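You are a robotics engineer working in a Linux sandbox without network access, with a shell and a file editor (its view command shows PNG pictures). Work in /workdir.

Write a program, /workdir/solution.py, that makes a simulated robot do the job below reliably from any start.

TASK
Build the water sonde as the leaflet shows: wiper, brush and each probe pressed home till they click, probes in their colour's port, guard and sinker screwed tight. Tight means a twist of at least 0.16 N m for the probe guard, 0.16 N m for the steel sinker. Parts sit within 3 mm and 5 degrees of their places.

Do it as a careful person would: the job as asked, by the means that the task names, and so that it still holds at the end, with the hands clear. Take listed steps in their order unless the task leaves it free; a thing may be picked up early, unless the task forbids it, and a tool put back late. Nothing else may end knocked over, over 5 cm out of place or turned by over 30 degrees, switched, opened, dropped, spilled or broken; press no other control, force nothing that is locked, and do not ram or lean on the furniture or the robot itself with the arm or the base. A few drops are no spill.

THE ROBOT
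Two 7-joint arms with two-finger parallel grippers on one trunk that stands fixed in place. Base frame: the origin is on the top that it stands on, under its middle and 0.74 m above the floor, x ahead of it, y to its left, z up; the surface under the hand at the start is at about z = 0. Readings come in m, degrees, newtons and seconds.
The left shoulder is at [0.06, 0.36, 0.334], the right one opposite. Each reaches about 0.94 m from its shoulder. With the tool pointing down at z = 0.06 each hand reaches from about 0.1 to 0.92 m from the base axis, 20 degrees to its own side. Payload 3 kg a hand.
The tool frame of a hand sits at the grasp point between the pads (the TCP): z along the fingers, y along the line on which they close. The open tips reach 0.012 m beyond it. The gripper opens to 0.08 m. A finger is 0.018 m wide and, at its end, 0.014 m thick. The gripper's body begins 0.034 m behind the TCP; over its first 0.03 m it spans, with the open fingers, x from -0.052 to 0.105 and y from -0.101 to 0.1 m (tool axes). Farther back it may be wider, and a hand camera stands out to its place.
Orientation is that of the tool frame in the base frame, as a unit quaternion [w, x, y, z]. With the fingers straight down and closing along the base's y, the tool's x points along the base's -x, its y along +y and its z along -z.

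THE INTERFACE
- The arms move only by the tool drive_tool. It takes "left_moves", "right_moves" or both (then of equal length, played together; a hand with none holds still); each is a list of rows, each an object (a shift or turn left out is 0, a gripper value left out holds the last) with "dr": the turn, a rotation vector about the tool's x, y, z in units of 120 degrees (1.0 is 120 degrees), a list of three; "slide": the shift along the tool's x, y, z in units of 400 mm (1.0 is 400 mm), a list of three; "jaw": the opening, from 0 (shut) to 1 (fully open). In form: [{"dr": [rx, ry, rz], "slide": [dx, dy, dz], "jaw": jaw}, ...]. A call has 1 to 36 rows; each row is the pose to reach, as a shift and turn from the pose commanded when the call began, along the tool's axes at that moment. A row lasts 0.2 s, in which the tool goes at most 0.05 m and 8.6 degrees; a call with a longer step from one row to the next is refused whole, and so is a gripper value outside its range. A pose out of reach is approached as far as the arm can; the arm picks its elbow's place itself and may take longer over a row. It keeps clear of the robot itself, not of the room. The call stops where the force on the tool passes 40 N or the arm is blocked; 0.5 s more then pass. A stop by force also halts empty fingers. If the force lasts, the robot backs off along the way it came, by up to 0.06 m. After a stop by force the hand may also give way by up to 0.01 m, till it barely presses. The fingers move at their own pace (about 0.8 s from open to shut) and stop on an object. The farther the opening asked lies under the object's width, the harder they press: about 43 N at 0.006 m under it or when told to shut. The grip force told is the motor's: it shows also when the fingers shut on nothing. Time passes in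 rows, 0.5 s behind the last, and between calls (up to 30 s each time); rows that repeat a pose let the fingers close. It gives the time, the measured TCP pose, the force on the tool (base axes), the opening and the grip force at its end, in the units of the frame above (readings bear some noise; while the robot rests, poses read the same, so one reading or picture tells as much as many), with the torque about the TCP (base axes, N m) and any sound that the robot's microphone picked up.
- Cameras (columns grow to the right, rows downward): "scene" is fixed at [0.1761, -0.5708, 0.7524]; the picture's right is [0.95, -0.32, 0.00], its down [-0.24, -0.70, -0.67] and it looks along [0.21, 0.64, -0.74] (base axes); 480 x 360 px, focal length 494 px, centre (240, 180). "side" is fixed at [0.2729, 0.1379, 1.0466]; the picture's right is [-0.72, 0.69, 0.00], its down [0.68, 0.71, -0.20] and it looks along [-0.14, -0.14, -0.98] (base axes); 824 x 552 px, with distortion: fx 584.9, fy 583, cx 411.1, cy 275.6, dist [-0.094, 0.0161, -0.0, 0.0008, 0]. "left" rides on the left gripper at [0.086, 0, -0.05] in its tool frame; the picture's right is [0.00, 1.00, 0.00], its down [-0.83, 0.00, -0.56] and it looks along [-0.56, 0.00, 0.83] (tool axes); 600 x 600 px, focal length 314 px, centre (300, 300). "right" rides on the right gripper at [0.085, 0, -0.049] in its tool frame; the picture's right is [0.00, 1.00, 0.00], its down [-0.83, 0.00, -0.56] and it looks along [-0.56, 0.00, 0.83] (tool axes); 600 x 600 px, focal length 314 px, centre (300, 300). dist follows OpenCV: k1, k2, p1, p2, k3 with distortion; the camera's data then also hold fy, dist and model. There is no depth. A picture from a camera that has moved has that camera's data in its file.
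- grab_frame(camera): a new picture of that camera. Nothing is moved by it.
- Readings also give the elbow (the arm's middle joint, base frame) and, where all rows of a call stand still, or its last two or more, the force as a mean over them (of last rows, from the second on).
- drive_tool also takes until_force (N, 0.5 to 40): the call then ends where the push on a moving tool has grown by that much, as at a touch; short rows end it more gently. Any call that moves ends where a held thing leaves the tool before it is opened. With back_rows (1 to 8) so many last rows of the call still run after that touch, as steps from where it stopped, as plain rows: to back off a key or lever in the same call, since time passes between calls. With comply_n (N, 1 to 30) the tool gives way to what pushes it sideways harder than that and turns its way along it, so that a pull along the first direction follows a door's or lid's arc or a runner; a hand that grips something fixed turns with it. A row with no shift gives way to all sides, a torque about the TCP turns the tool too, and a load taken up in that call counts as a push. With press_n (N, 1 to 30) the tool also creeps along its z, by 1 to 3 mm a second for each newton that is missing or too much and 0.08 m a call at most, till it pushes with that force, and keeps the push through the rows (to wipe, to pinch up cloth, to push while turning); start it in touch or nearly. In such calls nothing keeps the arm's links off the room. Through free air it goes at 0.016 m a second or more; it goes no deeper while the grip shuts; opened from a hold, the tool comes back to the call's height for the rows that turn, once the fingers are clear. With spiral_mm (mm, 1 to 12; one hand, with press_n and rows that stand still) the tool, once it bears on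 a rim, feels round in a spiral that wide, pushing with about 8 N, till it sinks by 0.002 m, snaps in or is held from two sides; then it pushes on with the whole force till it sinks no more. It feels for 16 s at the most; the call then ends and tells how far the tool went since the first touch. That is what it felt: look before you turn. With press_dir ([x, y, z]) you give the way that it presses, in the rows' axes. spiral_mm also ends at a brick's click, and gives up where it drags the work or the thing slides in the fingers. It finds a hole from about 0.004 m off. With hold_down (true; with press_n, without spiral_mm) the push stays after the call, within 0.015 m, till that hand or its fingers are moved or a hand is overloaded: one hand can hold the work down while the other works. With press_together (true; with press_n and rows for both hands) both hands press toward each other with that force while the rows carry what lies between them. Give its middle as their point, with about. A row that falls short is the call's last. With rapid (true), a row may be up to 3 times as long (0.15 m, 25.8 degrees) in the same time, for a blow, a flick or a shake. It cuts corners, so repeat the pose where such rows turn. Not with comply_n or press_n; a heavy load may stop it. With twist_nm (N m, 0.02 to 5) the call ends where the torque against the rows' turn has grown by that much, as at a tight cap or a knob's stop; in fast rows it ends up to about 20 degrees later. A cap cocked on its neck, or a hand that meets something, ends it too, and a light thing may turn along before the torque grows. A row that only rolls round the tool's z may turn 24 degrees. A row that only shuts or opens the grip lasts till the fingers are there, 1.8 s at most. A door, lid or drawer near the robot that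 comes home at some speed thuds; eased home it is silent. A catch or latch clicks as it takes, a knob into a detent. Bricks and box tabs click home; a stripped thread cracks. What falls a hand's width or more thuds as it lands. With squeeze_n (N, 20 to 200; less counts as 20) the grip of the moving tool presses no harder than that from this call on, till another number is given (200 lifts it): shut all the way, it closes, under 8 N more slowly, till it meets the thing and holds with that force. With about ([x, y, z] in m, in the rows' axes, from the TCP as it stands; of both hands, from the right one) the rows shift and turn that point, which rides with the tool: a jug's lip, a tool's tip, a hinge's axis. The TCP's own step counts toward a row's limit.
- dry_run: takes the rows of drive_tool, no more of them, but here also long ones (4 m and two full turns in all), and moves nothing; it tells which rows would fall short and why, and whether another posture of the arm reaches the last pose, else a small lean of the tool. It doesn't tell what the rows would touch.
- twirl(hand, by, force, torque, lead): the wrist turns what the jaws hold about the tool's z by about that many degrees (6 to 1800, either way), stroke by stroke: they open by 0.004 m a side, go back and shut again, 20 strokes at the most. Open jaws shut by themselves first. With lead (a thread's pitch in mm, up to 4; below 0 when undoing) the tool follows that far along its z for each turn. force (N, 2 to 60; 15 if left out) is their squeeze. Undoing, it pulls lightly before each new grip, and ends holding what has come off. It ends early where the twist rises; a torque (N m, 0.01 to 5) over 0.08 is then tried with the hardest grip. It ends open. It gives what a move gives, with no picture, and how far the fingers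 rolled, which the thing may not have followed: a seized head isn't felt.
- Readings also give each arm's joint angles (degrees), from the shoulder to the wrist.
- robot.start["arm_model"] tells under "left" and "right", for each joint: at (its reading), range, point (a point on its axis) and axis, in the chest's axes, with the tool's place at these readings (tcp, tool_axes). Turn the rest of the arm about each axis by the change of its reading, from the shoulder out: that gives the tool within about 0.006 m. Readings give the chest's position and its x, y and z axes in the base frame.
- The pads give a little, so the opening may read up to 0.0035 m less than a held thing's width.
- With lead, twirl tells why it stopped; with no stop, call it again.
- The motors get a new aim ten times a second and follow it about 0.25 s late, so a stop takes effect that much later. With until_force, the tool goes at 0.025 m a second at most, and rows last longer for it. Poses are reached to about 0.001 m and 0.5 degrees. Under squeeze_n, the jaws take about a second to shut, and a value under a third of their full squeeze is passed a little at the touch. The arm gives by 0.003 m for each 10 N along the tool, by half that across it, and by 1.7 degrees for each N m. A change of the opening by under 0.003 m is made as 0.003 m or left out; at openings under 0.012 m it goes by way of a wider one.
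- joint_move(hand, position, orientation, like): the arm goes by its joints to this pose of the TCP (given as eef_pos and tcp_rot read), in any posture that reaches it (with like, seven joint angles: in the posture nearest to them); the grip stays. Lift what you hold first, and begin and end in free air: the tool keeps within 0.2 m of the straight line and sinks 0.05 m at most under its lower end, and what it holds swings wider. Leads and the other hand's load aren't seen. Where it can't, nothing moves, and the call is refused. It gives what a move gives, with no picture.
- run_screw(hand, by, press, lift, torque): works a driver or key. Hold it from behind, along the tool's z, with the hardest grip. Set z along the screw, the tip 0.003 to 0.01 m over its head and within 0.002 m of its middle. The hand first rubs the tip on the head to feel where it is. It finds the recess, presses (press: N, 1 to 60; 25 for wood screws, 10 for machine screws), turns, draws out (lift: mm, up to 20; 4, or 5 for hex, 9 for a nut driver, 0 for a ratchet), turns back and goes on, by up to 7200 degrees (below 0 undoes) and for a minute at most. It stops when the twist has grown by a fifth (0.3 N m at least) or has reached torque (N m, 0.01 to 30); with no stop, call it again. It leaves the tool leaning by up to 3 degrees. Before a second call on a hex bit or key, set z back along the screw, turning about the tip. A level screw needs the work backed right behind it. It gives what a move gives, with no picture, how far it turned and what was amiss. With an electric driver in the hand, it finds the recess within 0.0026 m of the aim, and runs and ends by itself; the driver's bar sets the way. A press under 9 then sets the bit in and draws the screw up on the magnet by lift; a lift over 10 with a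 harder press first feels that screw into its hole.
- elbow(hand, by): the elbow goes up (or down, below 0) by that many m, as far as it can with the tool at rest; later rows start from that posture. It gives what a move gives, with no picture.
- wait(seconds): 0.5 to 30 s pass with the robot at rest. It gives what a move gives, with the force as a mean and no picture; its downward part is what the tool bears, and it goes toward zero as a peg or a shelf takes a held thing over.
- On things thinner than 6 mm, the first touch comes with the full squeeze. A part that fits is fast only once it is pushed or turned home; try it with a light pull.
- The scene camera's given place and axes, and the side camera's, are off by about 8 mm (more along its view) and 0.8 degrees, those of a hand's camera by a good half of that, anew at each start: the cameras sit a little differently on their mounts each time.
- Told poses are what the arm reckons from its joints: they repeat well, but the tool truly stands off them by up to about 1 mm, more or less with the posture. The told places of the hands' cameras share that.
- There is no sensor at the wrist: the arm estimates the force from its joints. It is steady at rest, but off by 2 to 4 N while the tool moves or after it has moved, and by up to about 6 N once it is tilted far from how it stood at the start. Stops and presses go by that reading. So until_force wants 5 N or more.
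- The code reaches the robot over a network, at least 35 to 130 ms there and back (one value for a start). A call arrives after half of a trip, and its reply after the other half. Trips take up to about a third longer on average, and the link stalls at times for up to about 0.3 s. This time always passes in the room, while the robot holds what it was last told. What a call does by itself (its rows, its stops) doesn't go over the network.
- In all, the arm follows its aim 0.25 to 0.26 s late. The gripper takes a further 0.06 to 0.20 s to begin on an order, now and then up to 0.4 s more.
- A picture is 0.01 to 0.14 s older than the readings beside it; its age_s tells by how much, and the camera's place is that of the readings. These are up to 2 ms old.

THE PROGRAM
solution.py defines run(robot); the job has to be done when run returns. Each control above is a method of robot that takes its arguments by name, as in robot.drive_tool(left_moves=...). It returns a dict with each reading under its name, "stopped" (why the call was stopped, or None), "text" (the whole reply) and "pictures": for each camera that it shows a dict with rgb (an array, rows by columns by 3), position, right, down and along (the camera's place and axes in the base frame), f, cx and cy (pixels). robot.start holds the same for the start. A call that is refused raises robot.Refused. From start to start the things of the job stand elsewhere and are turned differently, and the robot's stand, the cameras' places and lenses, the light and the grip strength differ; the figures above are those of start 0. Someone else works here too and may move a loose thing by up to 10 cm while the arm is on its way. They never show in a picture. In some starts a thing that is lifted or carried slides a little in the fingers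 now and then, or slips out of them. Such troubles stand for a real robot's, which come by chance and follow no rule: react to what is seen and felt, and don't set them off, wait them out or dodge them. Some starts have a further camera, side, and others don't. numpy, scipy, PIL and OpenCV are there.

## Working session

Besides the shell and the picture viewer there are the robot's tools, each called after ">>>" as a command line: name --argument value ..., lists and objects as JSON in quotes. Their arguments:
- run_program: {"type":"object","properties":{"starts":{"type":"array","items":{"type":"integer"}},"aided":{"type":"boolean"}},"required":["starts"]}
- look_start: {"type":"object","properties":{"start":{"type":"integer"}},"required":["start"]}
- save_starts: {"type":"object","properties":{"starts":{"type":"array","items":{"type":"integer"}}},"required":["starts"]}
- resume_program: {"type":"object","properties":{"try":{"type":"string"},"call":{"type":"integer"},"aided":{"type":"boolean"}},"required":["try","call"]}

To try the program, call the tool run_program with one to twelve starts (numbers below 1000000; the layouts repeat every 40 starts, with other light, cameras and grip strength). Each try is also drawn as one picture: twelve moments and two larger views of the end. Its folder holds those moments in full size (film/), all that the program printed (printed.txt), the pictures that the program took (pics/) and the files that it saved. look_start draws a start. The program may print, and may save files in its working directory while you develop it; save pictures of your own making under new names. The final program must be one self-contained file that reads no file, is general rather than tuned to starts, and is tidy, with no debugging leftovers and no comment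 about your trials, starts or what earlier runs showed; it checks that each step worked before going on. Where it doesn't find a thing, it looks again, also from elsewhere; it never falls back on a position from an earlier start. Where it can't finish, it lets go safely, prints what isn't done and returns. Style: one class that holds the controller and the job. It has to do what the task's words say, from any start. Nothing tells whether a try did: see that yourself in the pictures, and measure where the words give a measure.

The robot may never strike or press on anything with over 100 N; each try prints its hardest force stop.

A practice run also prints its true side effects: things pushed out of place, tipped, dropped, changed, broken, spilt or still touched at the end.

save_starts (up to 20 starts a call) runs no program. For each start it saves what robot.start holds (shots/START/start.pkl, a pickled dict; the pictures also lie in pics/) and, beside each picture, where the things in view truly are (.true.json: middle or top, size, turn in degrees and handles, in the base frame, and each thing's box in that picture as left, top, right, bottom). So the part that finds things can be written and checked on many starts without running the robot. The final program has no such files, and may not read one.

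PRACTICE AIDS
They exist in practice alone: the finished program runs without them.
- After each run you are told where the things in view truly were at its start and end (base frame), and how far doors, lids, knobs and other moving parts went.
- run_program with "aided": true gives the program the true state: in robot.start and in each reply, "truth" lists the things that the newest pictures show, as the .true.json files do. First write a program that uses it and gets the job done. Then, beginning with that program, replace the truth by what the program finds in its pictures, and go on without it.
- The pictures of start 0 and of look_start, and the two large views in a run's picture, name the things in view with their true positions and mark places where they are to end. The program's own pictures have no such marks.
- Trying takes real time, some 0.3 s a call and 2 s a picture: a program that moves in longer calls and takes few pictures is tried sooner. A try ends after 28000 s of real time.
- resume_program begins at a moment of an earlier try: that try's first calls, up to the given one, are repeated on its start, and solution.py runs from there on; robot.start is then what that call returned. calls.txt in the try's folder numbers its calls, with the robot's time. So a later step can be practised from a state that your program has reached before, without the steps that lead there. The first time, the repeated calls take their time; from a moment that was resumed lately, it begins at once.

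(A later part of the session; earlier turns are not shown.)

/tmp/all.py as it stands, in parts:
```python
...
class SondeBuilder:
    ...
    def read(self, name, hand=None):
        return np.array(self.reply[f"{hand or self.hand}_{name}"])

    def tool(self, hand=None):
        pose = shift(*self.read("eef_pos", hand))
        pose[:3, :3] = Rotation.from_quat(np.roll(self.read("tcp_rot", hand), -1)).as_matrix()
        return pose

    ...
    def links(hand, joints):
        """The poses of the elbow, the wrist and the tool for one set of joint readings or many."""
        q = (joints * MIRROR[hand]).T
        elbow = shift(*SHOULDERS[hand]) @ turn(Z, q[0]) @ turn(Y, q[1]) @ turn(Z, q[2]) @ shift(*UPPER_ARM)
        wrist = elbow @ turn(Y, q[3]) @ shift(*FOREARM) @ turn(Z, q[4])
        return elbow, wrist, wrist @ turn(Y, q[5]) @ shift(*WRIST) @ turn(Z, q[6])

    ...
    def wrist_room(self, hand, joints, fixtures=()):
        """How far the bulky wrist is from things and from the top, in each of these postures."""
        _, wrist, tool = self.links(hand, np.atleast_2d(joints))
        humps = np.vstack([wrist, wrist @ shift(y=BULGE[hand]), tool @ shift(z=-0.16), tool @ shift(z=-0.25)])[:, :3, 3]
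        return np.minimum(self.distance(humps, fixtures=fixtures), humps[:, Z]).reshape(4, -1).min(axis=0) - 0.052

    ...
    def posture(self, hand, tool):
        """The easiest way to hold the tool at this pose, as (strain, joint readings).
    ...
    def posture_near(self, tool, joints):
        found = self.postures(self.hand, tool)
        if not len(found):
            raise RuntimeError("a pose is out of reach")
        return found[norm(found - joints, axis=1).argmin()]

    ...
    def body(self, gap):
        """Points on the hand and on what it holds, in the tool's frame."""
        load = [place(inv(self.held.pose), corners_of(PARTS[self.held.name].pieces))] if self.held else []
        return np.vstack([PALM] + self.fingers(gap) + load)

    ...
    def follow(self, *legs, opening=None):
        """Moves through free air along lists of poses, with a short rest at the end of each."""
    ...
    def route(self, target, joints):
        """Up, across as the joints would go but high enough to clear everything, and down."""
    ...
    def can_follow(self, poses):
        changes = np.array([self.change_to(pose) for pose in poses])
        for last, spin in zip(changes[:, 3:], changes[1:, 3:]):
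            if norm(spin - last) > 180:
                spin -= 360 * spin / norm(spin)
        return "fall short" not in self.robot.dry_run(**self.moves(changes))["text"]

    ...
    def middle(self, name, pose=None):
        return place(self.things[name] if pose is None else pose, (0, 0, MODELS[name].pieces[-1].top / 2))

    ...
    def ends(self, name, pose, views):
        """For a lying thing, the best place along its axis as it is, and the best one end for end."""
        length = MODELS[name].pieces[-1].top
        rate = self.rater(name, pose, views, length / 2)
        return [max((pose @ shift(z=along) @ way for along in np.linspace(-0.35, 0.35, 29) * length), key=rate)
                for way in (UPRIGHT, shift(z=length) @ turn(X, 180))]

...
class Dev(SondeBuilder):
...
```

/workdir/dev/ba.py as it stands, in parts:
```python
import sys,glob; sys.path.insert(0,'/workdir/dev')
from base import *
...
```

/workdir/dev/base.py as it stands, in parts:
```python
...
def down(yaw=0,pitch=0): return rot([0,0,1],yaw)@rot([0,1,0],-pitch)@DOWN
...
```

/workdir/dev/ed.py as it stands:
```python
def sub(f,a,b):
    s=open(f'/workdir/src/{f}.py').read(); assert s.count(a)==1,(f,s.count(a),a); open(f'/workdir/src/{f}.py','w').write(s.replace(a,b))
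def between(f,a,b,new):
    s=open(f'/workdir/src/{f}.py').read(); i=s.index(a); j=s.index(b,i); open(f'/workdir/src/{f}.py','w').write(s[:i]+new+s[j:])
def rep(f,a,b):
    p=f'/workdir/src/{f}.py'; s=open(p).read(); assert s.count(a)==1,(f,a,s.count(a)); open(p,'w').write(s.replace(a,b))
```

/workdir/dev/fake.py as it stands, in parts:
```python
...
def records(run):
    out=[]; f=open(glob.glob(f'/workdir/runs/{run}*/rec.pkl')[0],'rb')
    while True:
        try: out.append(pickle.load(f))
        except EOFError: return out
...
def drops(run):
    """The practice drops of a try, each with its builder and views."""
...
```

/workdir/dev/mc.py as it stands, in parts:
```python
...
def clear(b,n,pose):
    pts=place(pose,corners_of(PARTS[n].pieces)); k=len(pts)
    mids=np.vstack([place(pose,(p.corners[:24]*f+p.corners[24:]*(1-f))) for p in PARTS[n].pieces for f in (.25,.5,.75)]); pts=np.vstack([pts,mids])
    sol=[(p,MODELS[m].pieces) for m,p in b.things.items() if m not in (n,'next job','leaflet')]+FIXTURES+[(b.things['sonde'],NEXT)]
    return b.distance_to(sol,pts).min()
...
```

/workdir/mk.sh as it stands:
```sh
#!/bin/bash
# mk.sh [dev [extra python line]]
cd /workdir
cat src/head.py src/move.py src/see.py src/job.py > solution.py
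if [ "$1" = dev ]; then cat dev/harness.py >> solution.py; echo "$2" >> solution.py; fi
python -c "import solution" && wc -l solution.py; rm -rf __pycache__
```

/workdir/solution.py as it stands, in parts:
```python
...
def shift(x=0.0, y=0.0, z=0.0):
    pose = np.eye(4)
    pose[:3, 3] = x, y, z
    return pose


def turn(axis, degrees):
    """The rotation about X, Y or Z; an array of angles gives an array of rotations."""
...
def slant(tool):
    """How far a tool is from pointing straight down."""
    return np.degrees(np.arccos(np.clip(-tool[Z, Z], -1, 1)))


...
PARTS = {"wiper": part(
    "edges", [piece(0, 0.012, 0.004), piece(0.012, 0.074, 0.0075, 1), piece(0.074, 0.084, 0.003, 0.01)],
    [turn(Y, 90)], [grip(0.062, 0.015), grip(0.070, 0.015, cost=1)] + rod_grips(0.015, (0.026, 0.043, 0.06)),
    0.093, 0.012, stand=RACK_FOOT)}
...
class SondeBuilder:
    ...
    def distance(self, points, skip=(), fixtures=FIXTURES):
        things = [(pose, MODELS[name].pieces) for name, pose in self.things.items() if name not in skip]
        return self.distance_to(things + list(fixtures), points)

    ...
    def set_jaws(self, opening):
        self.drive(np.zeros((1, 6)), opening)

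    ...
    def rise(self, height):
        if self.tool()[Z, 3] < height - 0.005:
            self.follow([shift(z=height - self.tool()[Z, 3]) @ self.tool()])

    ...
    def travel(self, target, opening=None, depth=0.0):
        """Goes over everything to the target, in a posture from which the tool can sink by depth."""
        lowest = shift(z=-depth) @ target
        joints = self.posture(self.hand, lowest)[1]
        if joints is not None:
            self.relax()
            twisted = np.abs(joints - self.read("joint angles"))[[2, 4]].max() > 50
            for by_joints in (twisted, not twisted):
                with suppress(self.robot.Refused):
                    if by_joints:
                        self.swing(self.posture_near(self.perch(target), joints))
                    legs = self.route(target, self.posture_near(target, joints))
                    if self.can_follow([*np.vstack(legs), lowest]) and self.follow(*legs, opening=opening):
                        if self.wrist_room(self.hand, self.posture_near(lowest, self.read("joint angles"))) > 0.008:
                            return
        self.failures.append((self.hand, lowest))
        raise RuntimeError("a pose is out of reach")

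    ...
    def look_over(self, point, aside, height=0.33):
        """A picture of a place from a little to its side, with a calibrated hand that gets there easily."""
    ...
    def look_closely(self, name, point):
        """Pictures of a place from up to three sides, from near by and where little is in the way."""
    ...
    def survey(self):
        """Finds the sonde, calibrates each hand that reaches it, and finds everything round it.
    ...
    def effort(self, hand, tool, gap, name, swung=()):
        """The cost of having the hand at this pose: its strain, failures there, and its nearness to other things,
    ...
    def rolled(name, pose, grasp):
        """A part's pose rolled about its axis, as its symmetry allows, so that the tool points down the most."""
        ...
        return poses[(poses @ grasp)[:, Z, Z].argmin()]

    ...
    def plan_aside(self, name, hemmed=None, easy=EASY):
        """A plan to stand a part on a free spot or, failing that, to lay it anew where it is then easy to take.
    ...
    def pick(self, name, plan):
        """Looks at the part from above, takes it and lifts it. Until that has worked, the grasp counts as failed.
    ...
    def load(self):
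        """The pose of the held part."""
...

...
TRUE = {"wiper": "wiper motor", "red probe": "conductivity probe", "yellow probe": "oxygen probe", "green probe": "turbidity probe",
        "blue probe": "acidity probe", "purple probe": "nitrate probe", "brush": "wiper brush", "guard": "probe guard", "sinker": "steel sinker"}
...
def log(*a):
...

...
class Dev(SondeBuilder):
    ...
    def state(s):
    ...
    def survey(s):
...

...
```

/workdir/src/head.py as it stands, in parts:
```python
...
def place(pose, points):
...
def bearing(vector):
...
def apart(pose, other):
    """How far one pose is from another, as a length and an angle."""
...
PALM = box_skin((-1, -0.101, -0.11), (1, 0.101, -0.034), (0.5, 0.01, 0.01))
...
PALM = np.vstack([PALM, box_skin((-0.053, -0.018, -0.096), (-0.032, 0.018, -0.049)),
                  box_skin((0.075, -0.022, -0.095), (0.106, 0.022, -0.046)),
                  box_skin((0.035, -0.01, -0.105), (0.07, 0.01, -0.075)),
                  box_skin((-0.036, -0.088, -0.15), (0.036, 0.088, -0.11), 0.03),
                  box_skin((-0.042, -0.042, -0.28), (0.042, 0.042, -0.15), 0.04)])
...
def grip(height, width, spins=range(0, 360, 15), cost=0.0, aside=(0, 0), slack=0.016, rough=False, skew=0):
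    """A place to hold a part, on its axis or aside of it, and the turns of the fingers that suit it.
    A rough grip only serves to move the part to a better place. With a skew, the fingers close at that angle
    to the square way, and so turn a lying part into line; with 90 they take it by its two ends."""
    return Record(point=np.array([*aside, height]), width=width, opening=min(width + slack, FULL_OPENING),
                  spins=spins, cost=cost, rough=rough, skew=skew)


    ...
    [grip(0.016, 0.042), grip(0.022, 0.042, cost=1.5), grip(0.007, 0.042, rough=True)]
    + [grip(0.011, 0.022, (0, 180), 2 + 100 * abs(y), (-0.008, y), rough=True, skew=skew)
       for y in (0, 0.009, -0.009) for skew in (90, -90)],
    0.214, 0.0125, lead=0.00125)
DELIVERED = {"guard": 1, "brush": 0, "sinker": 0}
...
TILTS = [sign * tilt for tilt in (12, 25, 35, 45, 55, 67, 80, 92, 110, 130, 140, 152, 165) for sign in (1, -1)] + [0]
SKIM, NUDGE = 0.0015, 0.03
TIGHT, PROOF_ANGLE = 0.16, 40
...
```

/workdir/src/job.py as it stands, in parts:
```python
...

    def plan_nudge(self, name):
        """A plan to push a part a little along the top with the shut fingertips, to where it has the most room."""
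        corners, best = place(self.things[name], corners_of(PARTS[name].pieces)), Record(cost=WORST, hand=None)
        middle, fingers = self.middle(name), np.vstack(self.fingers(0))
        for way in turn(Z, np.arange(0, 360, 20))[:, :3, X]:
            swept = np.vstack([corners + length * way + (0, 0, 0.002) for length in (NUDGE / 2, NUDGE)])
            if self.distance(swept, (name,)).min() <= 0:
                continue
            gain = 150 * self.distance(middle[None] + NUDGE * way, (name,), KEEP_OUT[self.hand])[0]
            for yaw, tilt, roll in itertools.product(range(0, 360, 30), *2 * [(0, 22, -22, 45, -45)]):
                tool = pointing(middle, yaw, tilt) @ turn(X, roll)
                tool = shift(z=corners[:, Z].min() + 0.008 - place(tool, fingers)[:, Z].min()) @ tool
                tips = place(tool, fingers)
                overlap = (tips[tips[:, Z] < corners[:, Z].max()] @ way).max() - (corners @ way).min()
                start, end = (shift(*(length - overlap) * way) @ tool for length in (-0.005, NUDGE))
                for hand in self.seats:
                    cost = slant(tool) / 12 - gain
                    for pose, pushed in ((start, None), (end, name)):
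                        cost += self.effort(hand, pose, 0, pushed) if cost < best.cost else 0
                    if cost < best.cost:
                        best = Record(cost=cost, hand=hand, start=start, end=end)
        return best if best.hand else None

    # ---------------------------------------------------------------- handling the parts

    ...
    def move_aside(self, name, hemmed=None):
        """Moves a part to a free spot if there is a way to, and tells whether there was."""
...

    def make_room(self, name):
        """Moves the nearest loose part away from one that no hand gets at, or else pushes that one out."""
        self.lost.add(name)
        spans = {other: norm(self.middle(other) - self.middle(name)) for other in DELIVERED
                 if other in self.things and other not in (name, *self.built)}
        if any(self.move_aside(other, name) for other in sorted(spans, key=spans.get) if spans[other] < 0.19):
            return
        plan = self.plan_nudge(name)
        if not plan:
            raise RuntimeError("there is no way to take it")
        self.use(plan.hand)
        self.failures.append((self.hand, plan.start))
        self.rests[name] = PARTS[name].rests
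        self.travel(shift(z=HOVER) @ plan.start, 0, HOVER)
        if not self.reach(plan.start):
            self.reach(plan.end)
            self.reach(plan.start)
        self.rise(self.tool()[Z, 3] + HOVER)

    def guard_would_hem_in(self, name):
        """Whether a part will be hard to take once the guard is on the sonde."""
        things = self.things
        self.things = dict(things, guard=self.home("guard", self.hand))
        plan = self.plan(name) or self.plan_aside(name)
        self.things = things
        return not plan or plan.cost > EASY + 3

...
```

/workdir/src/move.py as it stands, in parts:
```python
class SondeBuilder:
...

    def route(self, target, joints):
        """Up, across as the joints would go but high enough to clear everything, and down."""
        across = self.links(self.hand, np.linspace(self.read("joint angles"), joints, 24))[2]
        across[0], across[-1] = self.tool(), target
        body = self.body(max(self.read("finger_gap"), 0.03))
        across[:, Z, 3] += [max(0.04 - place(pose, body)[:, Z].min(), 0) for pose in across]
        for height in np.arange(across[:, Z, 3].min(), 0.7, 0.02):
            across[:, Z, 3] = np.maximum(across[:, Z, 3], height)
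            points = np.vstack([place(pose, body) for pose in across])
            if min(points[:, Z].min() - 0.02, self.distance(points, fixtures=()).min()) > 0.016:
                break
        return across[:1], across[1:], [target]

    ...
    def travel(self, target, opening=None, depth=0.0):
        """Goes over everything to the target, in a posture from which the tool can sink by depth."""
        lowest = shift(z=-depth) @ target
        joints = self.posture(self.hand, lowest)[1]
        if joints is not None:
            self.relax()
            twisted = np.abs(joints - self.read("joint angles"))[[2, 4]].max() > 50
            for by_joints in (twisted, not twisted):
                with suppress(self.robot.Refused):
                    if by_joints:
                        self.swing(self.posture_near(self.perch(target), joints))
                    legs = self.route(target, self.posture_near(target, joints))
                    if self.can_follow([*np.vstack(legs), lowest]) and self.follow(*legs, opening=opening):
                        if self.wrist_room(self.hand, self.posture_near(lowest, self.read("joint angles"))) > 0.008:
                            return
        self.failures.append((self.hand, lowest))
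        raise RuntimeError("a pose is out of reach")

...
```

```bash
cd /workdir; d=runs/069_start406; grep -n -B7 -A3 "passed its limit" $d/log.txt | cut -c1-230 | head -30; grep -E "^find" $d/log.txt | sed -n 1,32p | cut -c1-110
```

```text
27-  #17 t723.6 r 1  p[0.4139 -0.6769 0.4496] F[2 -3 -0] Tz-0.08 g0.08 q[32 -37 -57 118 -31 84 -2]
28-  #18 t726.9 r JM  p[0.2503 -0.0110 0.4504] F[-1 -3 -4] Tz0.12 g0.08 q[87 1 -17 102 -17 124 -2]
29-  #20 t732.3 r 13  p[0.1985 0.0260 0.0745] F[0 -2 -3] Tz-0.06 g0.0 q[90 32 -15 118 -4 78 8]
30-  #21 t735.5 r 13 {'until_force': 7} p[0.1988 0.0265 0.0262] F[-0 -3 -3] Tz-0.02 g0.0 q[90 38 -14 116 -2 74 7]
31-  #22 t737.9 r 9 {'until_force': 7} p[0.1706 0.0036 0.0251] F[1 -2 -2] Tz-0.06 g0.0 q[91 35 -13 122 -2 71 10]
32-  #23 t740.0 r 9 {'until_force': 7} p[0.1880 0.0167 0.0252] F[0 -6 -2] Tz-0.23 g0.0 q[90 37 -14 119 -3 72 8] stopped in row 7 (right hand): the force on the tool changed by as much as was asked; the commanded pose now lies on t
33-  #24 t741.2 r 2  p[0.1876 0.0167 0.0751] F[1 -4 -6] Tz-0.23 g0.0 q[90 30 -14 121 -5 77 8]
34:  #26 t743.4 r 14  p[0.1880 0.0180 0.1764] F[-0 -4 -5] Tz0.04 g0.0796 q[90 17 -14 122 -7 88 8] stopped in row 4 (right hand): the force on the tool passed its limit at 40 N (the readings are from after the stop); the commanded 
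35-RECOVER
36-  #27 t744.7 r 3  p[0.1874 0.0179 0.2770] F[0 -2 -4] Tz-0.25 g0.0796 q[89 8 -13 117 -9 101 8]
37-  #29 t747.4 r 9  p[0.2476 -0.0286 0.3300] F[-0 -2 -2] Tz-0.23 g0.0796 q[83 -24 -20 141 -10 73 -4]
find sinker [3, 6] r0.46 err[8.5 -18.9 -0.2] yaw 178.5 true -169.0 tilt 90
find sinker [9, 14] r0.22 err[-0.4 -3.2 -10.0] yaw 0.0 true -169.0 tilt 90
find sinker [9, 14] r0.39 err[-0.4 -1.4 -0.2] yaw -79.7 true -169.0 tilt 90
find sinker [9, 14] r0.27 err[-0.1 -1.4 -10.0] yaw 0.0 true -169.0 tilt 90
find sinker [30, 33] r0.45 err[0.7 -0.4 -0.2] yaw 74.6 true -15.0 tilt 90
find sinker [36, 41, 46] r0.16 err[4.7 9.0 -10.0] yaw 0.0 true -15.0 tilt 90
find sinker [36, 41, 46] r0.41 err[0.6 0.1 -0.2] yaw 75.1 true -15.0 tilt 90
find sinker [36, 41, 46] r0.17 err[-0.5 9.8 -10.0] yaw 0.0 true -15.0 tilt 90
find sinker [58, 61] r0.47 err[41.3 15.6 -0.2] yaw -179.3 true -36.0 tilt 90
find sinker [66, 70] r0.23 err[9.9 8.5 -10.0] yaw 0.0 true -36.0 tilt 90
find sinker [66, 70] r0.14 err[57.4 22.1 -0.2] yaw 177.6 true -36.0 tilt 90
find sinker [66, 70] r0.23 err[10.8 10.2 -10.0] yaw 0.0 true -36.0 tilt 90
find sinker [73, 76] r0.39 err[118.8 111.6 -0.2] yaw -110.5 true -36.0 tilt 90
find sinker [80, 84, 88] r0.14 err[121.5 124.7 -10.0] yaw 0.0 true -36.0 tilt 90
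find sinker [80, 84, 88] r0.17 err[114.1 128.4 -0.2] yaw -22.9 true -36.0 tilt 90
find sinker [80, 84, 88] r0.15 err[123.5 125.7 -10.0] yaw 0.0 true -36.0 tilt 90
find sinker [92, 95] r0.37 err[315.2 -86.4 -0.2] yaw 156.0 true -36.0 tilt 90
find sinker [98, 101] r0.17 err[322.7 -67.8 -10.0] yaw 0.0 true -36.0 tilt 90
find sinker [98, 101] r0.30 err[320.6 -86.6 -0.2] yaw -40.9 true -36.0 tilt 90
find sinker [98, 101] r0.18 err[322.0 -67.9 -10.0] yaw 0.0 true -36.0 tilt 90
find sinker [105, 108] r0.33 err[312.1 -88.3 -0.2] yaw -9.1 true -36.0 tilt 90
find sinker [111, 114] r0.13 err[315.9 -100.7 -10.0] yaw 0.0 true -36.0 tilt 90
find sinker [111, 114] r0.29 err[326.6 -99.0 -0.2] yaw -138.3 true -36.0 tilt 90
find sinker [111, 114] r0.18 err[317.0 -103.2 -10.0] yaw 0.0 true -36.0 tilt 90
find sinker [117, 120] r0.40 err[310.8 -89.7 -0.2] yaw -8.1 true -36.0 tilt 90
find sinker [123, 126] r0.16 err[317.3 -101.4 -10.0] yaw 0.0 true -36.0 tilt 90
find sinker [123, 126] r0.29 err[327.0 -99.0 -0.2] yaw -135.1 true -36.0 tilt 90
find sinker [123, 126] r0.18 err[317.8 -102.3 -10.0] yaw 0.0 true -36.0 tilt 90
find sinker [129, 132] r0.33 err[7.8 -6.7 -0.2] yaw 46.3 true -36.0 tilt 90
find sinker [137, 142, 149] r0.18 err[-4.3 -2.5 -10.0] yaw 0.0 true -36.0 tilt 90
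find sinker [137, 142, 149] r0.37 err[0.9 -0.1 -0.2] yaw 54.7 true -36.0 tilt 90
find sinker [137, 142, 149] r0.24 err[-0.1 -4.4 -10.0] yaw 0.0 true -36.0 tilt 90
```

```bash
cd /workdir; cat > /tmp/e8.py <<'EOF'
import sys; sys.path.insert(0,'/workdir/dev')
from ed import *
between('job','''    def plan_nudge(self''','''    # ---------------------------------------------------------------- handling the parts''','')
rep('head','SKIM, NUDGE = 0.0015, 0.03','SKIM = 0.0015')
between('job','''    def make_room(self''','''    def guard_would_hem_in''','''    def make_room(self, name):
        """Moves the nearest loose part away from one that no hand gets at."""
        self.lost.add(name)
        spans = {other: norm(self.middle(other) - self.middle(name)) for other in DELIVERED
                 if other in self.things and other not in (name, *self.built)}
        if not any(self.move_aside(other, name) for other in sorted(spans, key=spans.get) if spans[other] < 0.19):
            raise RuntimeError("there is no way to take it")

''')
rep('head','''    + [grip(0.011, 0.022, (0, 180), 2 + 100 * abs(y), (-0.008, y), rough=True, skew=skew)
       for y in (0, 0.009, -0.009) for skew in (90, -90)],''','''    + [grip(0.011, 0.022, (0, 180), angle / 40 + 100 * abs(y), (-0.008, y), slack, True, skew)
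       for y in (0, 0.009, -0.009) for angle, slack in ((90, 0.016), (115, 0.026)) for skew in (angle, -angle)],''')
rep('head','''to the square way, and so turn a lying part into line; with 90 they take it by its two ends."""''','''to the square way, and so turn a lying part into line; from 90 on they take it by its two ends."""''')
rep('move','''    def route(self, target, joints):''','''    def route(self, target, joints, opening):''')
rep('move','''        body = self.body(max(self.read("finger_gap"), 0.03))''','''        body = self.body(max(self.read("finger_gap"), opening or 0, 0.03))''')
rep('move','''        """Goes over everything to the target, in a posture from which the tool can sink by depth."""''',
'''        """Goes over everything to the target, in a posture from which the tool can sink by depth.
        The fingers take their new opening once they are up and clear."""''')
rep('move','''                    legs = self.route(target, self.posture_near(target, joints))
                    if self.can_follow([*np.vstack(legs), lowest]) and self.follow(*legs, opening=opening):
                        if self.wrist_room(self.hand, self.posture_near(lowest, self.read("joint angles"))) > 0.008:
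                            return''','''                    up, across = self.route(target, self.posture_near(target, joints), opening)
                    if (self.can_follow([up, *across, target, lowest])
                            and (apart(self.tool(), up)[0] < 0.002 or self.follow([up]))
                            and self.follow(across, [target], opening=opening)
                            and self.wrist_room(self.hand, self.posture_near(lowest, self.read("joint angles"))) > 0.008):
                        return''')
rep('move','''        """Up, across as the joints would go but high enough to clear everything, and down."""''','''        """A pose straight up, and poses across as the joints would go, all high enough to clear everything."""''')
rep('move','''        return across[:1], across[1:], [target]''','''        return across[0], across[1:]''')
EOF
/tmp/py /tmp/e8.py; awk 'length>120' src/*.py; ls runs/*/drops.pkl; cat dev/drop.py | head -70
```

```text
                            and self.wrist_room(self.hand, self.posture_near(lowest, self.read("joint angles"))) > 0.008):
runs/031_start43/drops.pkl


def SCRIPT(b):
    """Practice data: lets each part fall on its way and takes pictures of it."""
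    rng = np.random.default_rng(int(b.reply["time"] * 10)); out = []
    for name in DROPS:
        try:
            log("=====", name, "after call", b.robot.n)
            if name in b.lost or name not in RACKED: b.locate(name)
            plan = b.plan(name) or b.plan_aside(name)
            b.pick(name, plan)
            a, c = b.tool()[:3, 3], b.things["sonde"][:3, 3]; k = rng.uniform(0, 0.9)
            b.rise(0.26 if name != "guard" else 0.3)
            p = a + k * (c - a) + rng.normal(0, 0.02, 3); T = b.tool().copy(); T[:2, 3] = p[:2]
            T = T @ turn(Y, rng.uniform(-25, 25)); b.follow([T])
            room = b.distance(np.array([[*b.middle(name, b.load())[:2], 0.06]]))[0]
            if room > 0.07: b.follow([shift(z=-rng.uniform(0, 0.1)) @ T])
            last = b.middle(name, b.load()); b.held = None; b.set_jaws(0.08); b.reply = b.robot.wait(seconds=3); b.lost.add(name)
            far = [b.look_over(last, aside) for aside in (-0.05, 0.05)]
            t = b.robot.truth[TRUE[name]]; near = b.look_closely(name, np.array(t["centre"])); t = b.robot.truth[TRUE[name]]
            print(name, t["centre"], t["yaw"], t["tilt"], [v.n for v in far + near])
            out.append(dict(name=name, last=last, truth=t, far=[v.n for v in far], near=[v.n for v in near], state=pickle.dumps(b.state())))
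            pickle.dump(out, open("drops.pkl", "wb"))
            if name == "guard": b.things[name] = shift(*t["centre"][:2])
        except b.troubles as e:
            print(name, e); b.held = None; b.set_jaws(0.08); b.rise(0.3)
DROPS = ["sinker", "brush"] + list(RACKED)[::-1] + ["guard"]
```

```bash
cd /workdir; cat > /tmp/e9.py <<'EOF'
import sys; sys.path.insert(0,'/workdir/dev')
from ed import *
between('move','''                    up, across = self.route(''','''        self.failures.append((self.hand, lowest))''','''                    way = self.route(target, self.posture_near(target, joints), opening)
                    if not self.can_follow([*way, target, lowest]):
                        continue
                    self.rise(way[0, Z, 3])
                    if self.follow(way[1:], [target], opening=opening):
                        if self.wrist_room(self.hand, self.posture_near(lowest, self.read("joint angles"))) > 0.008:
                            return
''')
rep('move','''        return across[0], across[1:]''','''        return across''')
rep('move','''        """A pose straight up, and poses across as the joints would go, all high enough to clear everything."""''','''        """Poses from over the tool to over the target as the joints would go, but high enough to clear everything."""''')
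EOF
/tmp/py /tmp/e9.py; awk 'length>120' src/*.py; cat > dev/drop2.py <<'EOF'


def true_sinker(t):
    k = 0 if t["tilt"] < 30 else 2 if t["tilt"] > 150 else 1
    return shift(*t["centre"][:2], max(t["centre"][2] - (0.021 if k == 1 else 0.011), 0)) @ turn(Z, t["yaw"] - 90) @ PARTS["sinker"].rests[k]

def SCRIPT(b):
    """Practice data: lets the sinker fall and takes pictures of it."""
    b.survey(); name = "sinker"
    rng = np.random.default_rng(int(b.reply["time"] * 10)); out = []
    for _ in range(6):
        try:
            log("=====", name, "after call", b.robot.n)
            b.things[name] = true_sinker(b.robot.truth[TRUE[name]]); b.cage_grips = []; b.setbacks = 4; b.failures = []
            plan = b.plan(name) or b.plan_aside(name)
            if not plan: print("no plan"); break
            b.pick(name, plan)
            c = b.things["sonde"][:3, 3]
            for _ in range(300):
                p = c + np.r_[rng.normal(0, 0.11, 2), 0]; room = b.distance(np.array([[*p[:2], 0.02]]))[0]
                if not 0.035 < room < 0.08 or p[0] < 0.18: continue
                lie = shift(*p[:2], rng.uniform(0.005, 0.03)) @ turn(Z, rng.uniform(0, 360)) @ PARTS[name].rests[1]
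                lie = b.rolled(name, lie, b.held.pose); T = lie @ b.held.pose
                if slant(T) > 60: T = shift(z=0.09) @ T
                if b.effort(b.hand, T, 0.06, name) < 9: break
            b.travel(shift(z=0.03) @ T, depth=0.03); b.follow([T])
            last = b.middle(name, b.load()); b.held = None; b.set_jaws(0.062); b.reply = b.robot.wait(seconds=3); b.lost.add(name); b.rise(b.tool()[Z, 3] + 0.1)
            far = [b.look_over(last, aside, h) for h in (0.33, 0.43) for aside in (-0.09, 0.09)]
            t = b.robot.truth[TRUE[name]]; near = b.look_closely(name, np.array(t["centre"])); t = b.robot.truth[TRUE[name]]
            print(name, t["centre"], t["yaw"], t["tilt"], [v.n for v in far + near])
            out.append(dict(name=name, last=last, truth=t, far=far, near=near, state=pickle.dumps(b.state())))
            for k in ("far", "near"): out[-1][k] = [(v.n, v.hand, v.tool) for v in out[-1][k]]
            pickle.dump(out, open("drops.pkl", "wb"))
        except b.troubles as e:
            print(name, e); b.held = None; b.set_jaws(0.06); b.rise(0.3)
EOF
./mk.sh dev; cat dev/drop2.py >> solution.py
```

```text
1653 solution.py
```

>>> run_program --starts '[404,405,407,409,410,415]' --aided true

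```text
start 404: the program ran to its end; ended at 472 s after 299 calls; force stops 0; side effects: none; picture: runs/070_start404/film.png
truly, at the start (base frame, m): wiper motor middle [0.265, 0.188, 0.052], turned -87.0 degrees; acidity probe middle [0.312, 0.24, 0.047], turned -87.0 degrees; conductivity probe middle [0.26, 0.288, 0.047], turned -87.0 degrees; oxygen probe middle [0.315, 0.19, 0.047], turned -87.0 degrees; turbidity probe middle [0.263, 0.238, 0.047], turned -87.0 degrees; nitrate probe middle [0.31, 0.29, 0.047], turned -87.0 degrees; wiper brush middle [0.292, -0.291, 0.008], turned 155.0 degrees; probe guard middle [0.185, -0.171, 0.043], turned 20.0 degrees; steel sinker middle [0.376, -0.227, 0.011], turned 84.0 degrees; leaflet middle [0.511, 0.036, 0.133], turned -97.0 degrees; probe block middle [0.287, 0.239, 0.011], turned -87.0 degrees; extraction cartridge middle [0.295, 0.441, 0.047], turned -90.0 degrees; bleed knob middle [0.39, 0.46, 0.01], turned -90.0 degrees; extraction cartridge middle [0.295, 0.487, 0.047], turned -90.0 degrees; flow valve middle [0.245, 0.441, 0.025], turned -90.0 degrees; vacuum gauge middle [0.4, 0.55, 0.017], turned -90.0 degrees
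truly, at the end (base frame, m): wiper motor middle [0.265, 0.188, 0.052], turned -87.0 degrees; acidity probe middle [0.312, 0.24, 0.047], turned -87.0 degrees; conductivity probe middle [0.26, 0.288, 0.047], turned -87.0 degrees; oxygen probe middle [0.315, 0.19, 0.047], turned -87.0 degrees; turbidity probe middle [0.263, 0.238, 0.047], turned -87.0 degrees; nitrate probe middle [0.31, 0.29, 0.047], turned -87.0 degrees; wiper brush middle [0.292, -0.291, 0.008], turned 155.0 degrees; probe guard middle [0.185, -0.171, 0.043], turned 20.0 degrees; steel sinker middle [0.308, -0.124, 0.011], turned 40.0 degrees; leaflet middle [0.511, 0.036, 0.133], turned -97.0 degrees; probe block middle [0.287, 0.239, 0.011], turned -87.0 degrees
sinker [0.371, 0.143, 0.011] 94.0 180 [79, 82, 85, 88, 91, 95, 99]
sinker [0.274, -0.118, 0.021] -138.0 90 [122, 125, 128, 131, 134, 139, 143]
sinker [0.307, -0.151, 0.021] -101.0 90 [159, 162, 165, 168, 171, 174, 178]
sinker [0.323, -0.104, 0.021] 55.0 90 [196, 199, 202, 205, 209, 213, 216]
sinker [0.278, -0.109, 0.011] -138.0 180 [236, 239, 242, 245, 248, 252, 257]
sinker [0.308, -0.124, 0.011] 40.0 0 [278, 281, 284, 287, 291, 296, 299]
time 472.1

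start 405: the program ran to its end; ended at 120 s after 74 calls; force stops 0; side effects: none; picture: runs/070_start405/film.png
truly, at the start (base frame, m): wiper motor middle [0.22, 0.108, 0.052], turned -72.0 degrees; acidity probe middle [0.252, 0.171, 0.047], turned -72.0 degrees; conductivity probe middle [0.189, 0.204, 0.047], turned -72.0 degrees; oxygen probe middle [0.267, 0.123, 0.047], turned -72.0 degrees; turbidity probe middle [0.205, 0.156, 0.047], turned -72.0 degrees; nitrate probe middle [0.237, 0.219, 0.047], turned -72.0 degrees; wiper brush middle [0.385, 0.193, 0.008], turned 69.0 degrees; probe guard middle [0.239, -0.183, 0.043], turned -26.0 degrees; steel sinker middle [0.419, -0.259, 0.011], turned 99.0 degrees; leaflet middle [0.552, 0.097, 0.133], turned -85.0 degrees; bleed knob middle [0.39, 0.46, 0.01], turned -90.0 degrees; extraction cartridge middle [0.295, 0.441, 0.047], turned -90.0 degrees; extraction cartridge middle [0.295, 0.487, 0.047], turned -90.0 degrees; vacuum gauge middle [0.4, 0.55, 0.017], turned -90.0 degrees; extraction cartridge middle [0.295, 0.533, 0.047], turned -90.0 degrees; flow valve middle [0.245, 0.441, 0.025], turned -90.0 degrees
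truly, at the end (base frame, m): wiper motor middle [0.22, 0.108, 0.052], turned -72.0 degrees; acidity probe middle [0.252, 0.171, 0.047], turned -72.0 degrees; conductivity probe middle [0.189, 0.204, 0.047], turned -72.0 degrees; oxygen probe middle [0.267, 0.123, 0.047], turned -72.0 degrees; turbidity probe middle [0.205, 0.156, 0.047], turned -72.0 degrees; nitrate probe middle [0.237, 0.219, 0.047], turned -72.0 degrees; wiper brush middle [0.385, 0.193, 0.008], turned 69.0 degrees; probe guard middle [0.239, -0.183, 0.043], turned -26.0 degrees; steel sinker middle [0.484, -1.561, 0.021], turned 101.0 degrees; leaflet middle [0.604, 0.74, 0.133], turned -90.0 degrees
sinker it slipped out of the fingers
sinker it is not where it was
no plan
time 119.8

start 407: the program ran to its end; ended at 237 s after 131 calls; force stops 0; side effects: none; picture: runs/070_start407/film.png
truly, at the start (base frame, m): wiper motor middle [0.171, -0.014, 0.052], turned -67.0 degrees; acidity probe middle [0.198, 0.051, 0.047], turned -67.0 degrees; conductivity probe middle [0.133, 0.078, 0.047], turned -67.0 degrees; oxygen probe middle [0.217, 0.005, 0.047], turned -67.0 degrees; turbidity probe middle [0.152, 0.032, 0.047], turned -67.0 degrees; nitrate probe middle [0.179, 0.097, 0.047], turned -67.0 degrees; wiper brush middle [0.333, 0.088, 0.008], turned 81.0 degrees; probe guard middle [0.413, -0.393, 0.043], turned -99.0 degrees; steel sinker middle [0.199, -0.17, 0.011], turned 120.0 degrees; leaflet middle [0.577, -0.067, 0.133], turned -85.0 degrees; bleed knob middle [0.39, 0.36, 0.01], turned -90.0 degrees
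truly, at the end (base frame, m): 
sinker [0.339, 0.212, 0.018] -72.0 155 [78, 81, 84, 87, 90, 97, 102]
sinker it is not where it was
sinker it is not where it was
sinker it is not where it was
sinker it is not where it was
sinker it is not where it was
time 237.1

start 409: the program ran to its end; ended at 172 s after 115 calls; force stops 0; side effects: none; picture: runs/070_start409/film.png
truly, at the start (base frame, m): wiper motor middle [0.269, -0.404, 0.052], turned -74.0 degrees; acidity probe middle [0.303, -0.342, 0.047], turned -74.0 degrees; conductivity probe middle [0.241, -0.308, 0.047], turned -74.0 degrees; oxygen probe middle [0.317, -0.39, 0.047], turned -74.0 degrees; turbidity probe middle [0.255, -0.356, 0.047], turned -74.0 degrees; nitrate probe middle [0.289, -0.294, 0.047], turned -74.0 degrees; wiper brush middle [0.383, -0.382, 0.008], turned -70.0 degrees; probe guard middle [0.403, -0.688, 0.043], turned -82.0 degrees; steel sinker middle [0.248, -0.694, 0.011], turned 115.0 degrees; leaflet middle [0.604, -0.55, 0.133], turned -90.0 degrees; vacuum gauge middle [0.4, 0.0, 0.017], turned -90.0 degrees; bleed knob middle [0.39, -0.09, 0.01], turned -90.0 degrees; extraction cartridge middle [0.295, -0.063, 0.047], turned -90.0 degrees; extraction cartridge middle [0.295, -0.017, 0.047], turned -90.0 degrees; extraction cartridge middle [0.295, -0.109, 0.047], turned -90.0 degrees; extraction cartridge middle [0.295, 0.029, 0.047], turned -90.0 degrees
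truly, at the end (base frame, m): wiper motor middle [0.269, -0.404, 0.052], turned -74.0 degrees; acidity probe middle [0.303, -0.342, 0.047], turned -74.0 degrees; conductivity probe middle [0.241, -0.308, 0.047], turned -74.0 degrees; oxygen probe middle [0.317, -0.39, 0.047], turned -74.0 degrees; turbidity probe middle [0.255, -0.356, 0.047], turned -74.0 degrees; nitrate probe middle [0.289, -0.294, 0.047], turned -74.0 degrees; wiper brush middle [0.383, -0.382, 0.008], turned -70.0 degrees; probe guard middle [0.403, -0.688, 0.043], turned -82.0 degrees; steel sinker middle [0.183, -0.343, 0.021], turned -54.0 degrees; extraction cartridge middle [0.295, -0.109, 0.047], turned -90.0 degrees; extraction cartridge middle [0.295, -0.063, 0.047], turned -90.0 degrees; flow valve middle [0.245, -0.109, 0.025], turned -90.0 degrees; bleed knob middle [0.39, -0.09, 0.01], turned -90.0 degrees; extraction cartridge middle [0.295, -0.017, 0.047], turned -90.0 degrees; probe block middle [0.279, -0.349, 0.011], turned -74.0 degrees
sinker it is not where it was
sinker [0.235, -0.641, 0.011] -44.0 0 [62, 65, 68, 71, 75, 80, 84]
sinker [0.183, -0.343, 0.021] -54.0 90 [106, 109, 112, 115]
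no plan
time 172.0

start 410: the program ran to its end; ended at 151 s after 99 calls; force stops 0; side effects: none; picture: runs/070_start410/film.png
truly, at the start (base frame, m): wiper motor middle [0.177, 0.249, 0.052], turned -120.0 degrees; acidity probe middle [0.245, 0.268, 0.047], turned -120.0 degrees; conductivity probe middle [0.226, 0.336, 0.047], turned -120.0 degrees; oxygen probe middle [0.22, 0.224, 0.047], turned -120.0 degrees; turbidity probe middle [0.201, 0.292, 0.047], turned -120.0 degrees; nitrate probe middle [0.27, 0.311, 0.047], turned -120.0 degrees; wiper brush middle [0.48, -0.291, 0.008], turned -146.0 degrees; probe guard middle [0.318, -0.115, 0.043], turned 161.0 degrees; steel sinker middle [0.193, -0.217, 0.011], turned 64.0 degrees; leaflet middle [0.483, 0.201, 0.133], turned -80.0 degrees; bleed knob middle [0.39, 0.56, 0.01], turned -90.0 degrees; extraction cartridge middle [0.295, 0.541, 0.047], turned -90.0 degrees; extraction cartridge middle [0.295, 0.587, 0.047], turned -90.0 degrees; vacuum gauge middle [0.4, 0.65, 0.017], turned -90.0 degrees; extraction cartridge middle [0.295, 0.633, 0.047], turned -90.0 degrees; flow valve middle [0.245, 0.541, 0.025], turned -90.0 degrees
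truly, at the end (base frame, m): wiper motor middle [0.177, 0.249, 0.052], turned -120.0 degrees; acidity probe middle [0.245, 0.268, 0.047], turned -120.0 degrees; conductivity probe middle [0.226, 0.336, 0.047], turned -120.0 degrees; oxygen probe middle [0.22, 0.224, 0.047], turned -120.0 degrees; turbidity probe middle [0.201, 0.292, 0.047], turned -120.0 degrees; nitrate probe middle [0.27, 0.311, 0.047], turned -120.0 degrees; wiper brush middle [0.48, -0.291, 0.008], turned -146.0 degrees; probe guard middle [0.317, -0.119, 0.043], turned -16.0 degrees; steel sinker middle [0.367, -0.067, 0.021], turned -101.0 degrees; leaflet middle [0.529, 0.262, 0.133], turned -65.0 degrees; probe block middle [0.223, 0.28, 0.011], turned -120.0 degrees
sinker [0.367, -0.067, 0.021] -101.0 90 [78, 81, 84, 87, 90, 94, 99]
no plan
time 150.8

start 415: the program ran to its end; ended at 169 s after 96 calls; force stops 0; side effects: none; picture: runs/070_start415/film.png
truly, at the start (base frame, m): wiper motor middle [0.16, 0.164, 0.052], turned -109.0 degrees; acidity probe middle [0.223, 0.195, 0.047], turned -109.0 degrees; conductivity probe middle [0.193, 0.258, 0.047], turned -109.0 degrees; oxygen probe middle [0.207, 0.148, 0.047], turned -109.0 degrees; turbidity probe middle [0.176, 0.211, 0.047], turned -109.0 degrees; nitrate probe middle [0.24, 0.242, 0.047], turned -109.0 degrees; wiper brush middle [0.422, 0.165, 0.008], turned -144.0 degrees; probe guard middle [0.238, -0.19, 0.043], turned 122.0 degrees; steel sinker middle [0.441, -0.195, 0.011], turned 169.0 degrees; leaflet middle [0.609, 0.013, 0.133], turned -89.0 degrees; vacuum gauge middle [0.4, 0.55, 0.017], turned -90.0 degrees; bleed knob middle [0.39, 0.46, 0.01], turned -90.0 degrees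; extraction cartridge middle [0.295, 0.487, 0.047], turned -90.0 degrees; extraction cartridge middle [0.295, 0.533, 0.047], turned -90.0 degrees; extraction cartridge middle [0.295, 0.441, 0.047], turned -90.0 degrees; extraction cartridge middle [0.295, 0.579, 0.047], turned -90.0 degrees
truly, at the end (base frame, m): 
sinker it slipped out of the fingers
sinker it slipped out of the fingers
sinker it is not where it was
sinker it is not where it was
sinker it is not where it was
sinker it is not where it was
time 168.9
```

```bash
cd /workdir; d=runs/070_start410; grep -E "leant|STOP|stopped|heard|thud" $d/log.txt | cut -c1-220; cat > /tmp/lf.py <<'EOF'
from fake import *
last=None
for n,(name,kw,r) in enumerate(records(sys.argv[1])):
    if isinstance(r,str): continue
    for t in r.get('truth') or []:
        if t['name']=='leaflet' and t['centre'][1]<0.6:
            if t['centre']!=last: print(n,name,t['centre'],t['yaw'])
            last=t['centre']; 
EOF
/tmp/py /tmp/lf.py 070_start410; grep -E "^  #(6[0-9]|7[0-9]|8[0-9]|9[0-9]) " $d/log.txt | cut -c1-150
```

```text
  #68 t107.2 l 22  p[0.3802 0.0014 0.1391] F[1 2 -1] Tz0.01 g0.0414 q[12 62 38 78 2 122 -168] the left wrist leant on something, up to 7 N
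  #69 t108.9 l 6  p[0.4069 0.0388 0.1681] F[2 2 0] Tz-0.06 g0.0414 q[4 69 44 73 3 133 -188] the left wrist leant on something, up to 10 N
  #71 t110.7 l 1  p[0.4073 0.0372 0.1385] F[1 1 2] Tz-0.07 g0.0624 q[6 72 43 70 1 133 -189] heard: thud
0 start [0.483, 0.201, 0.133] -80.0
68 drive_tool [0.511, 0.211, 0.133] -75.0
69 drive_tool [0.528, 0.256, 0.133] -66.0
70 drive_tool [0.529, 0.262, 0.133] -65.0
  #60 t94.7 l 12  p[0.1924 -0.2162 0.0659] F[0 -0 1] Tz0.09 g0.058 q[62 33 15 117 -15 32 -14]
  #62 t96.4 l 5 {'until_force': 8} p[0.1932 -0.2173 0.0468] F[1 0 1] Tz0.02 g0.058 q[62 35 14 116 -16 30 -13]
  #63 t98.7 l 8 {'until_force': 8} p[0.1925 -0.2163 0.0157] F[-1 1 1] Tz0.04 g0.058 q[63 39 13 115 -18 28 -12]
  #64 t99.8 l 1  p[0.1926 -0.2163 0.0157] F[-1 1 1] Tz0.04 g0.0414 q[63 39 13 115 -18 28 -12]
  #65 t100.9 l 2  p[0.1933 -0.2154 0.0658] F[-1 1 -1] Tz0.05 g0.0414 q[61 33 15 118 -16 32 -13]
  #67 t102.2 l 2  p[0.1922 -0.2152 0.1383] F[0 0 -1] Tz0.08 g0.0414 q[58 24 19 119 -12 39 -16]
  #68 t107.2 l 22  p[0.3802 0.0014 0.1391] F[1 2 -1] Tz0.01 g0.0414 q[12 62 38 78 2 122 -168] the left wrist leant on something, up to 7 N
  #69 t108.9 l 6  p[0.4069 0.0388 0.1681] F[2 2 0] Tz-0.06 g0.0414 q[4 69 44 73 3 133 -188] the left wrist leant on something, up to 10 N
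  #70 t109.7 l 1  p[0.4074 0.0373 0.1382] F[1 1 0] Tz-0.05 g0.0414 q[6 72 43 70 1 133 -189]
  #71 t110.7 l 1  p[0.4073 0.0372 0.1385] F[1 1 2] Tz-0.07 g0.0624 q[6 72 43 70 1 133 -189] heard: thud
  #73 t115.4 l 3  p[0.4068 0.0375 0.2393] F[2 1 1] Tz0.06 g0.0624 q[2 62 46 76 9 136 -184]
  #74 t117.4 l 7  p[0.3008 0.1179 0.4503] F[2 2 2] Tz-0.11 g0.0624 q[-21 20 59 106 27 145 -190]
  #75 t122.9 l JM  p[0.3271 -0.0073 0.4501] F[0 2 1] Tz0.04 g0.0624 q[51 -13 2 114 2 89 10]
  #77 t124.5 l 5  p[0.3415 -0.0269 0.3298] F[1 1 0] Tz0.14 g0.08 q[50 -6 3 124 2 72 9]
  #80 t126.8 l 7  p[0.4633 0.1057 0.3302] F[0 0 2] Tz0.04 g0.08 q[40 -6 -7 124 -3 72 -8]
  #83 t129.0 l 7  p[0.3417 -0.0271 0.4304] F[1 -1 2] Tz0.00 g0.08 q[48 -9 5 112 2 86 9]
  #86 t131.2 l 7  p[0.4647 0.1049 0.4295] F[1 1 1] Tz0.21 g0.08 q[38 -8 -5 112 -2 86 -9]
  #89 t136.2 l 15  p[0.3615 -0.0712 0.0883] F[0 2 1] Tz0.22 g0.08 q[48 21 6 132 -5 27 -81]
  #92 t137.3 l 1  p[0.3606 -0.0721 0.1283] F[0 1 0] Tz-0.03 g0.08 q[48 16 7 132 -4 32 -82]
  #93 t142.1 l 21  p[0.3752 -0.0677 0.0884] F[1 -0 0] Tz0.08 g0.08 q[66 22 -11 131 9 28 47]
  #96 t143.2 l 1  p[0.3747 -0.0669 0.1281] F[1 -0 1] Tz0.08 g0.08 q[67 16 -13 131 7 33 48]
  #97 t148.2 l 22  p[0.3850 -0.0838 0.1287] F[-1 0 2] Tz0.07 g0.08 q[42 19 11 127 -6 35 -104]
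  #98 t150.8 l 10  p[0.3925 -0.0872 0.1461] F[-1 -1 1] Tz0.16 g0.08 q[34 18 19 126 -10 37 -160]
```

```bash
cd /workdir; cat > /tmp/w.py <<'EOF'
from fake import *
D=pickle.load(open('/workdir/runs/070_start410/drops.pkl','rb')); b=Dev.__new__(Dev); b.__dict__.update(pickle.loads(D[0]['state']),robot=Record(truth={},n=0))
rec=records('070_start410')
print('leaflet',b.middle('leaflet'),bearing(b.things['easel'][:2,X]))
for n in (67,68,69,70):
    b.reply=rec[n][2]; q=b.read('joint angles','left'); T=b.tool('left'); print(n,q,'slant %.0f'%slant(T),'room',b.wrist_room('left',q),'wrist',b.links('left',q)[1][:3,3],'hand',b.distance(place(T,PALM),fixtures=()).min())
b.hand='left'; b.reply=rec[70][2]; T=b.tool(); s,j=b.posture('left',T); print(s,j,b.wrist_room('left',j))
b.reply=rec[67][2]; q0=b.read('joint angles'); J=np.linspace(q0,b.posture_near(shift(z=.03)@T,j),24); print(b.wrist_room('left',J).round(3))
b.reply=rec[65][2]; b.held=None; W=b.route(shift(z=.03)@T,J[-1],None); print(W[:,:3,3].round(2).T)
print([ (rec[68][1]['left_moves'][k]['slide']) for k in (0,-1)])
EOF
/tmp/py /tmp/w.py
```

```text
leaflet [0.4413 0.3728 0.1321] 6.326435311729404
67 [ 58.4  24.   18.9 118.6 -11.9  39.1 -15.9] slant 0 room [0.148] wrist [ 0.1849 -0.1268  0.3442] hand 0.09632664323270775
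68 [  12.4   61.9   37.5   78.     1.6  121.9 -168.2] slant 79 room [0.1175] wrist [ 0.5738 -0.0278  0.2499] hand 0.050754033945790006
69 [   4.3   68.6   43.8   72.8    3.2  133.3 -187.7] slant 90 room [0.1167] wrist [0.6215 0.0228 0.2339] hand 0.06339997004981324
70 [   5.6   72.2   43.    70.1    1.1  132.7 -188.8] slant 90 room [0.0867] wrist [0.6216 0.0202 0.2049] hand 0.06486784944577442
2.2409040538005716 [  16.695    65.292    25.5423   69.6714    9.7077  133.7884 -200.    ] [0.0866]
[0.148 0.148 0.148 0.148 0.148 0.148 0.148 0.148 0.148 0.101 0.1   0.101 0.102 0.105 0.109 0.113 0.118 0.123 0.13  0.127 0.124 0.121 0.119 0.117]
[[ 0.19  0.21  0.23  0.24  0.25  0.26  0.27  0.28  0.29  0.3   0.31  0.32  0.32  0.33  0.33  0.34  0.35  0.35  0.36  0.37  0.38  0.39  0.4   0.41]
 [-0.22 -0.21 -0.2  -0.19 -0.18 -0.16 -0.15 -0.14 -0.13 -0.12 -0.11 -0.1  -0.09 -0.07 -0.06 -0.05 -0.04 -0.03 -0.02 -0.01 -0.    0.01  0.02  0.04]
 [ 0.14  0.14  0.14  0.14  0.14  0.14  0.14  0.14  0.14  0.14  0.14  0.14  0.14  0.14  0.14  0.14  0.14  0.14  0.14  0.14  0.14  0.14  0.16  0.17]]
[[0.034029480019855465, 0.044731615982232936, 0.00022556708212446985], [0.6218645336718818, 0.35718142486555166, -0.0029006672224221597]]
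```

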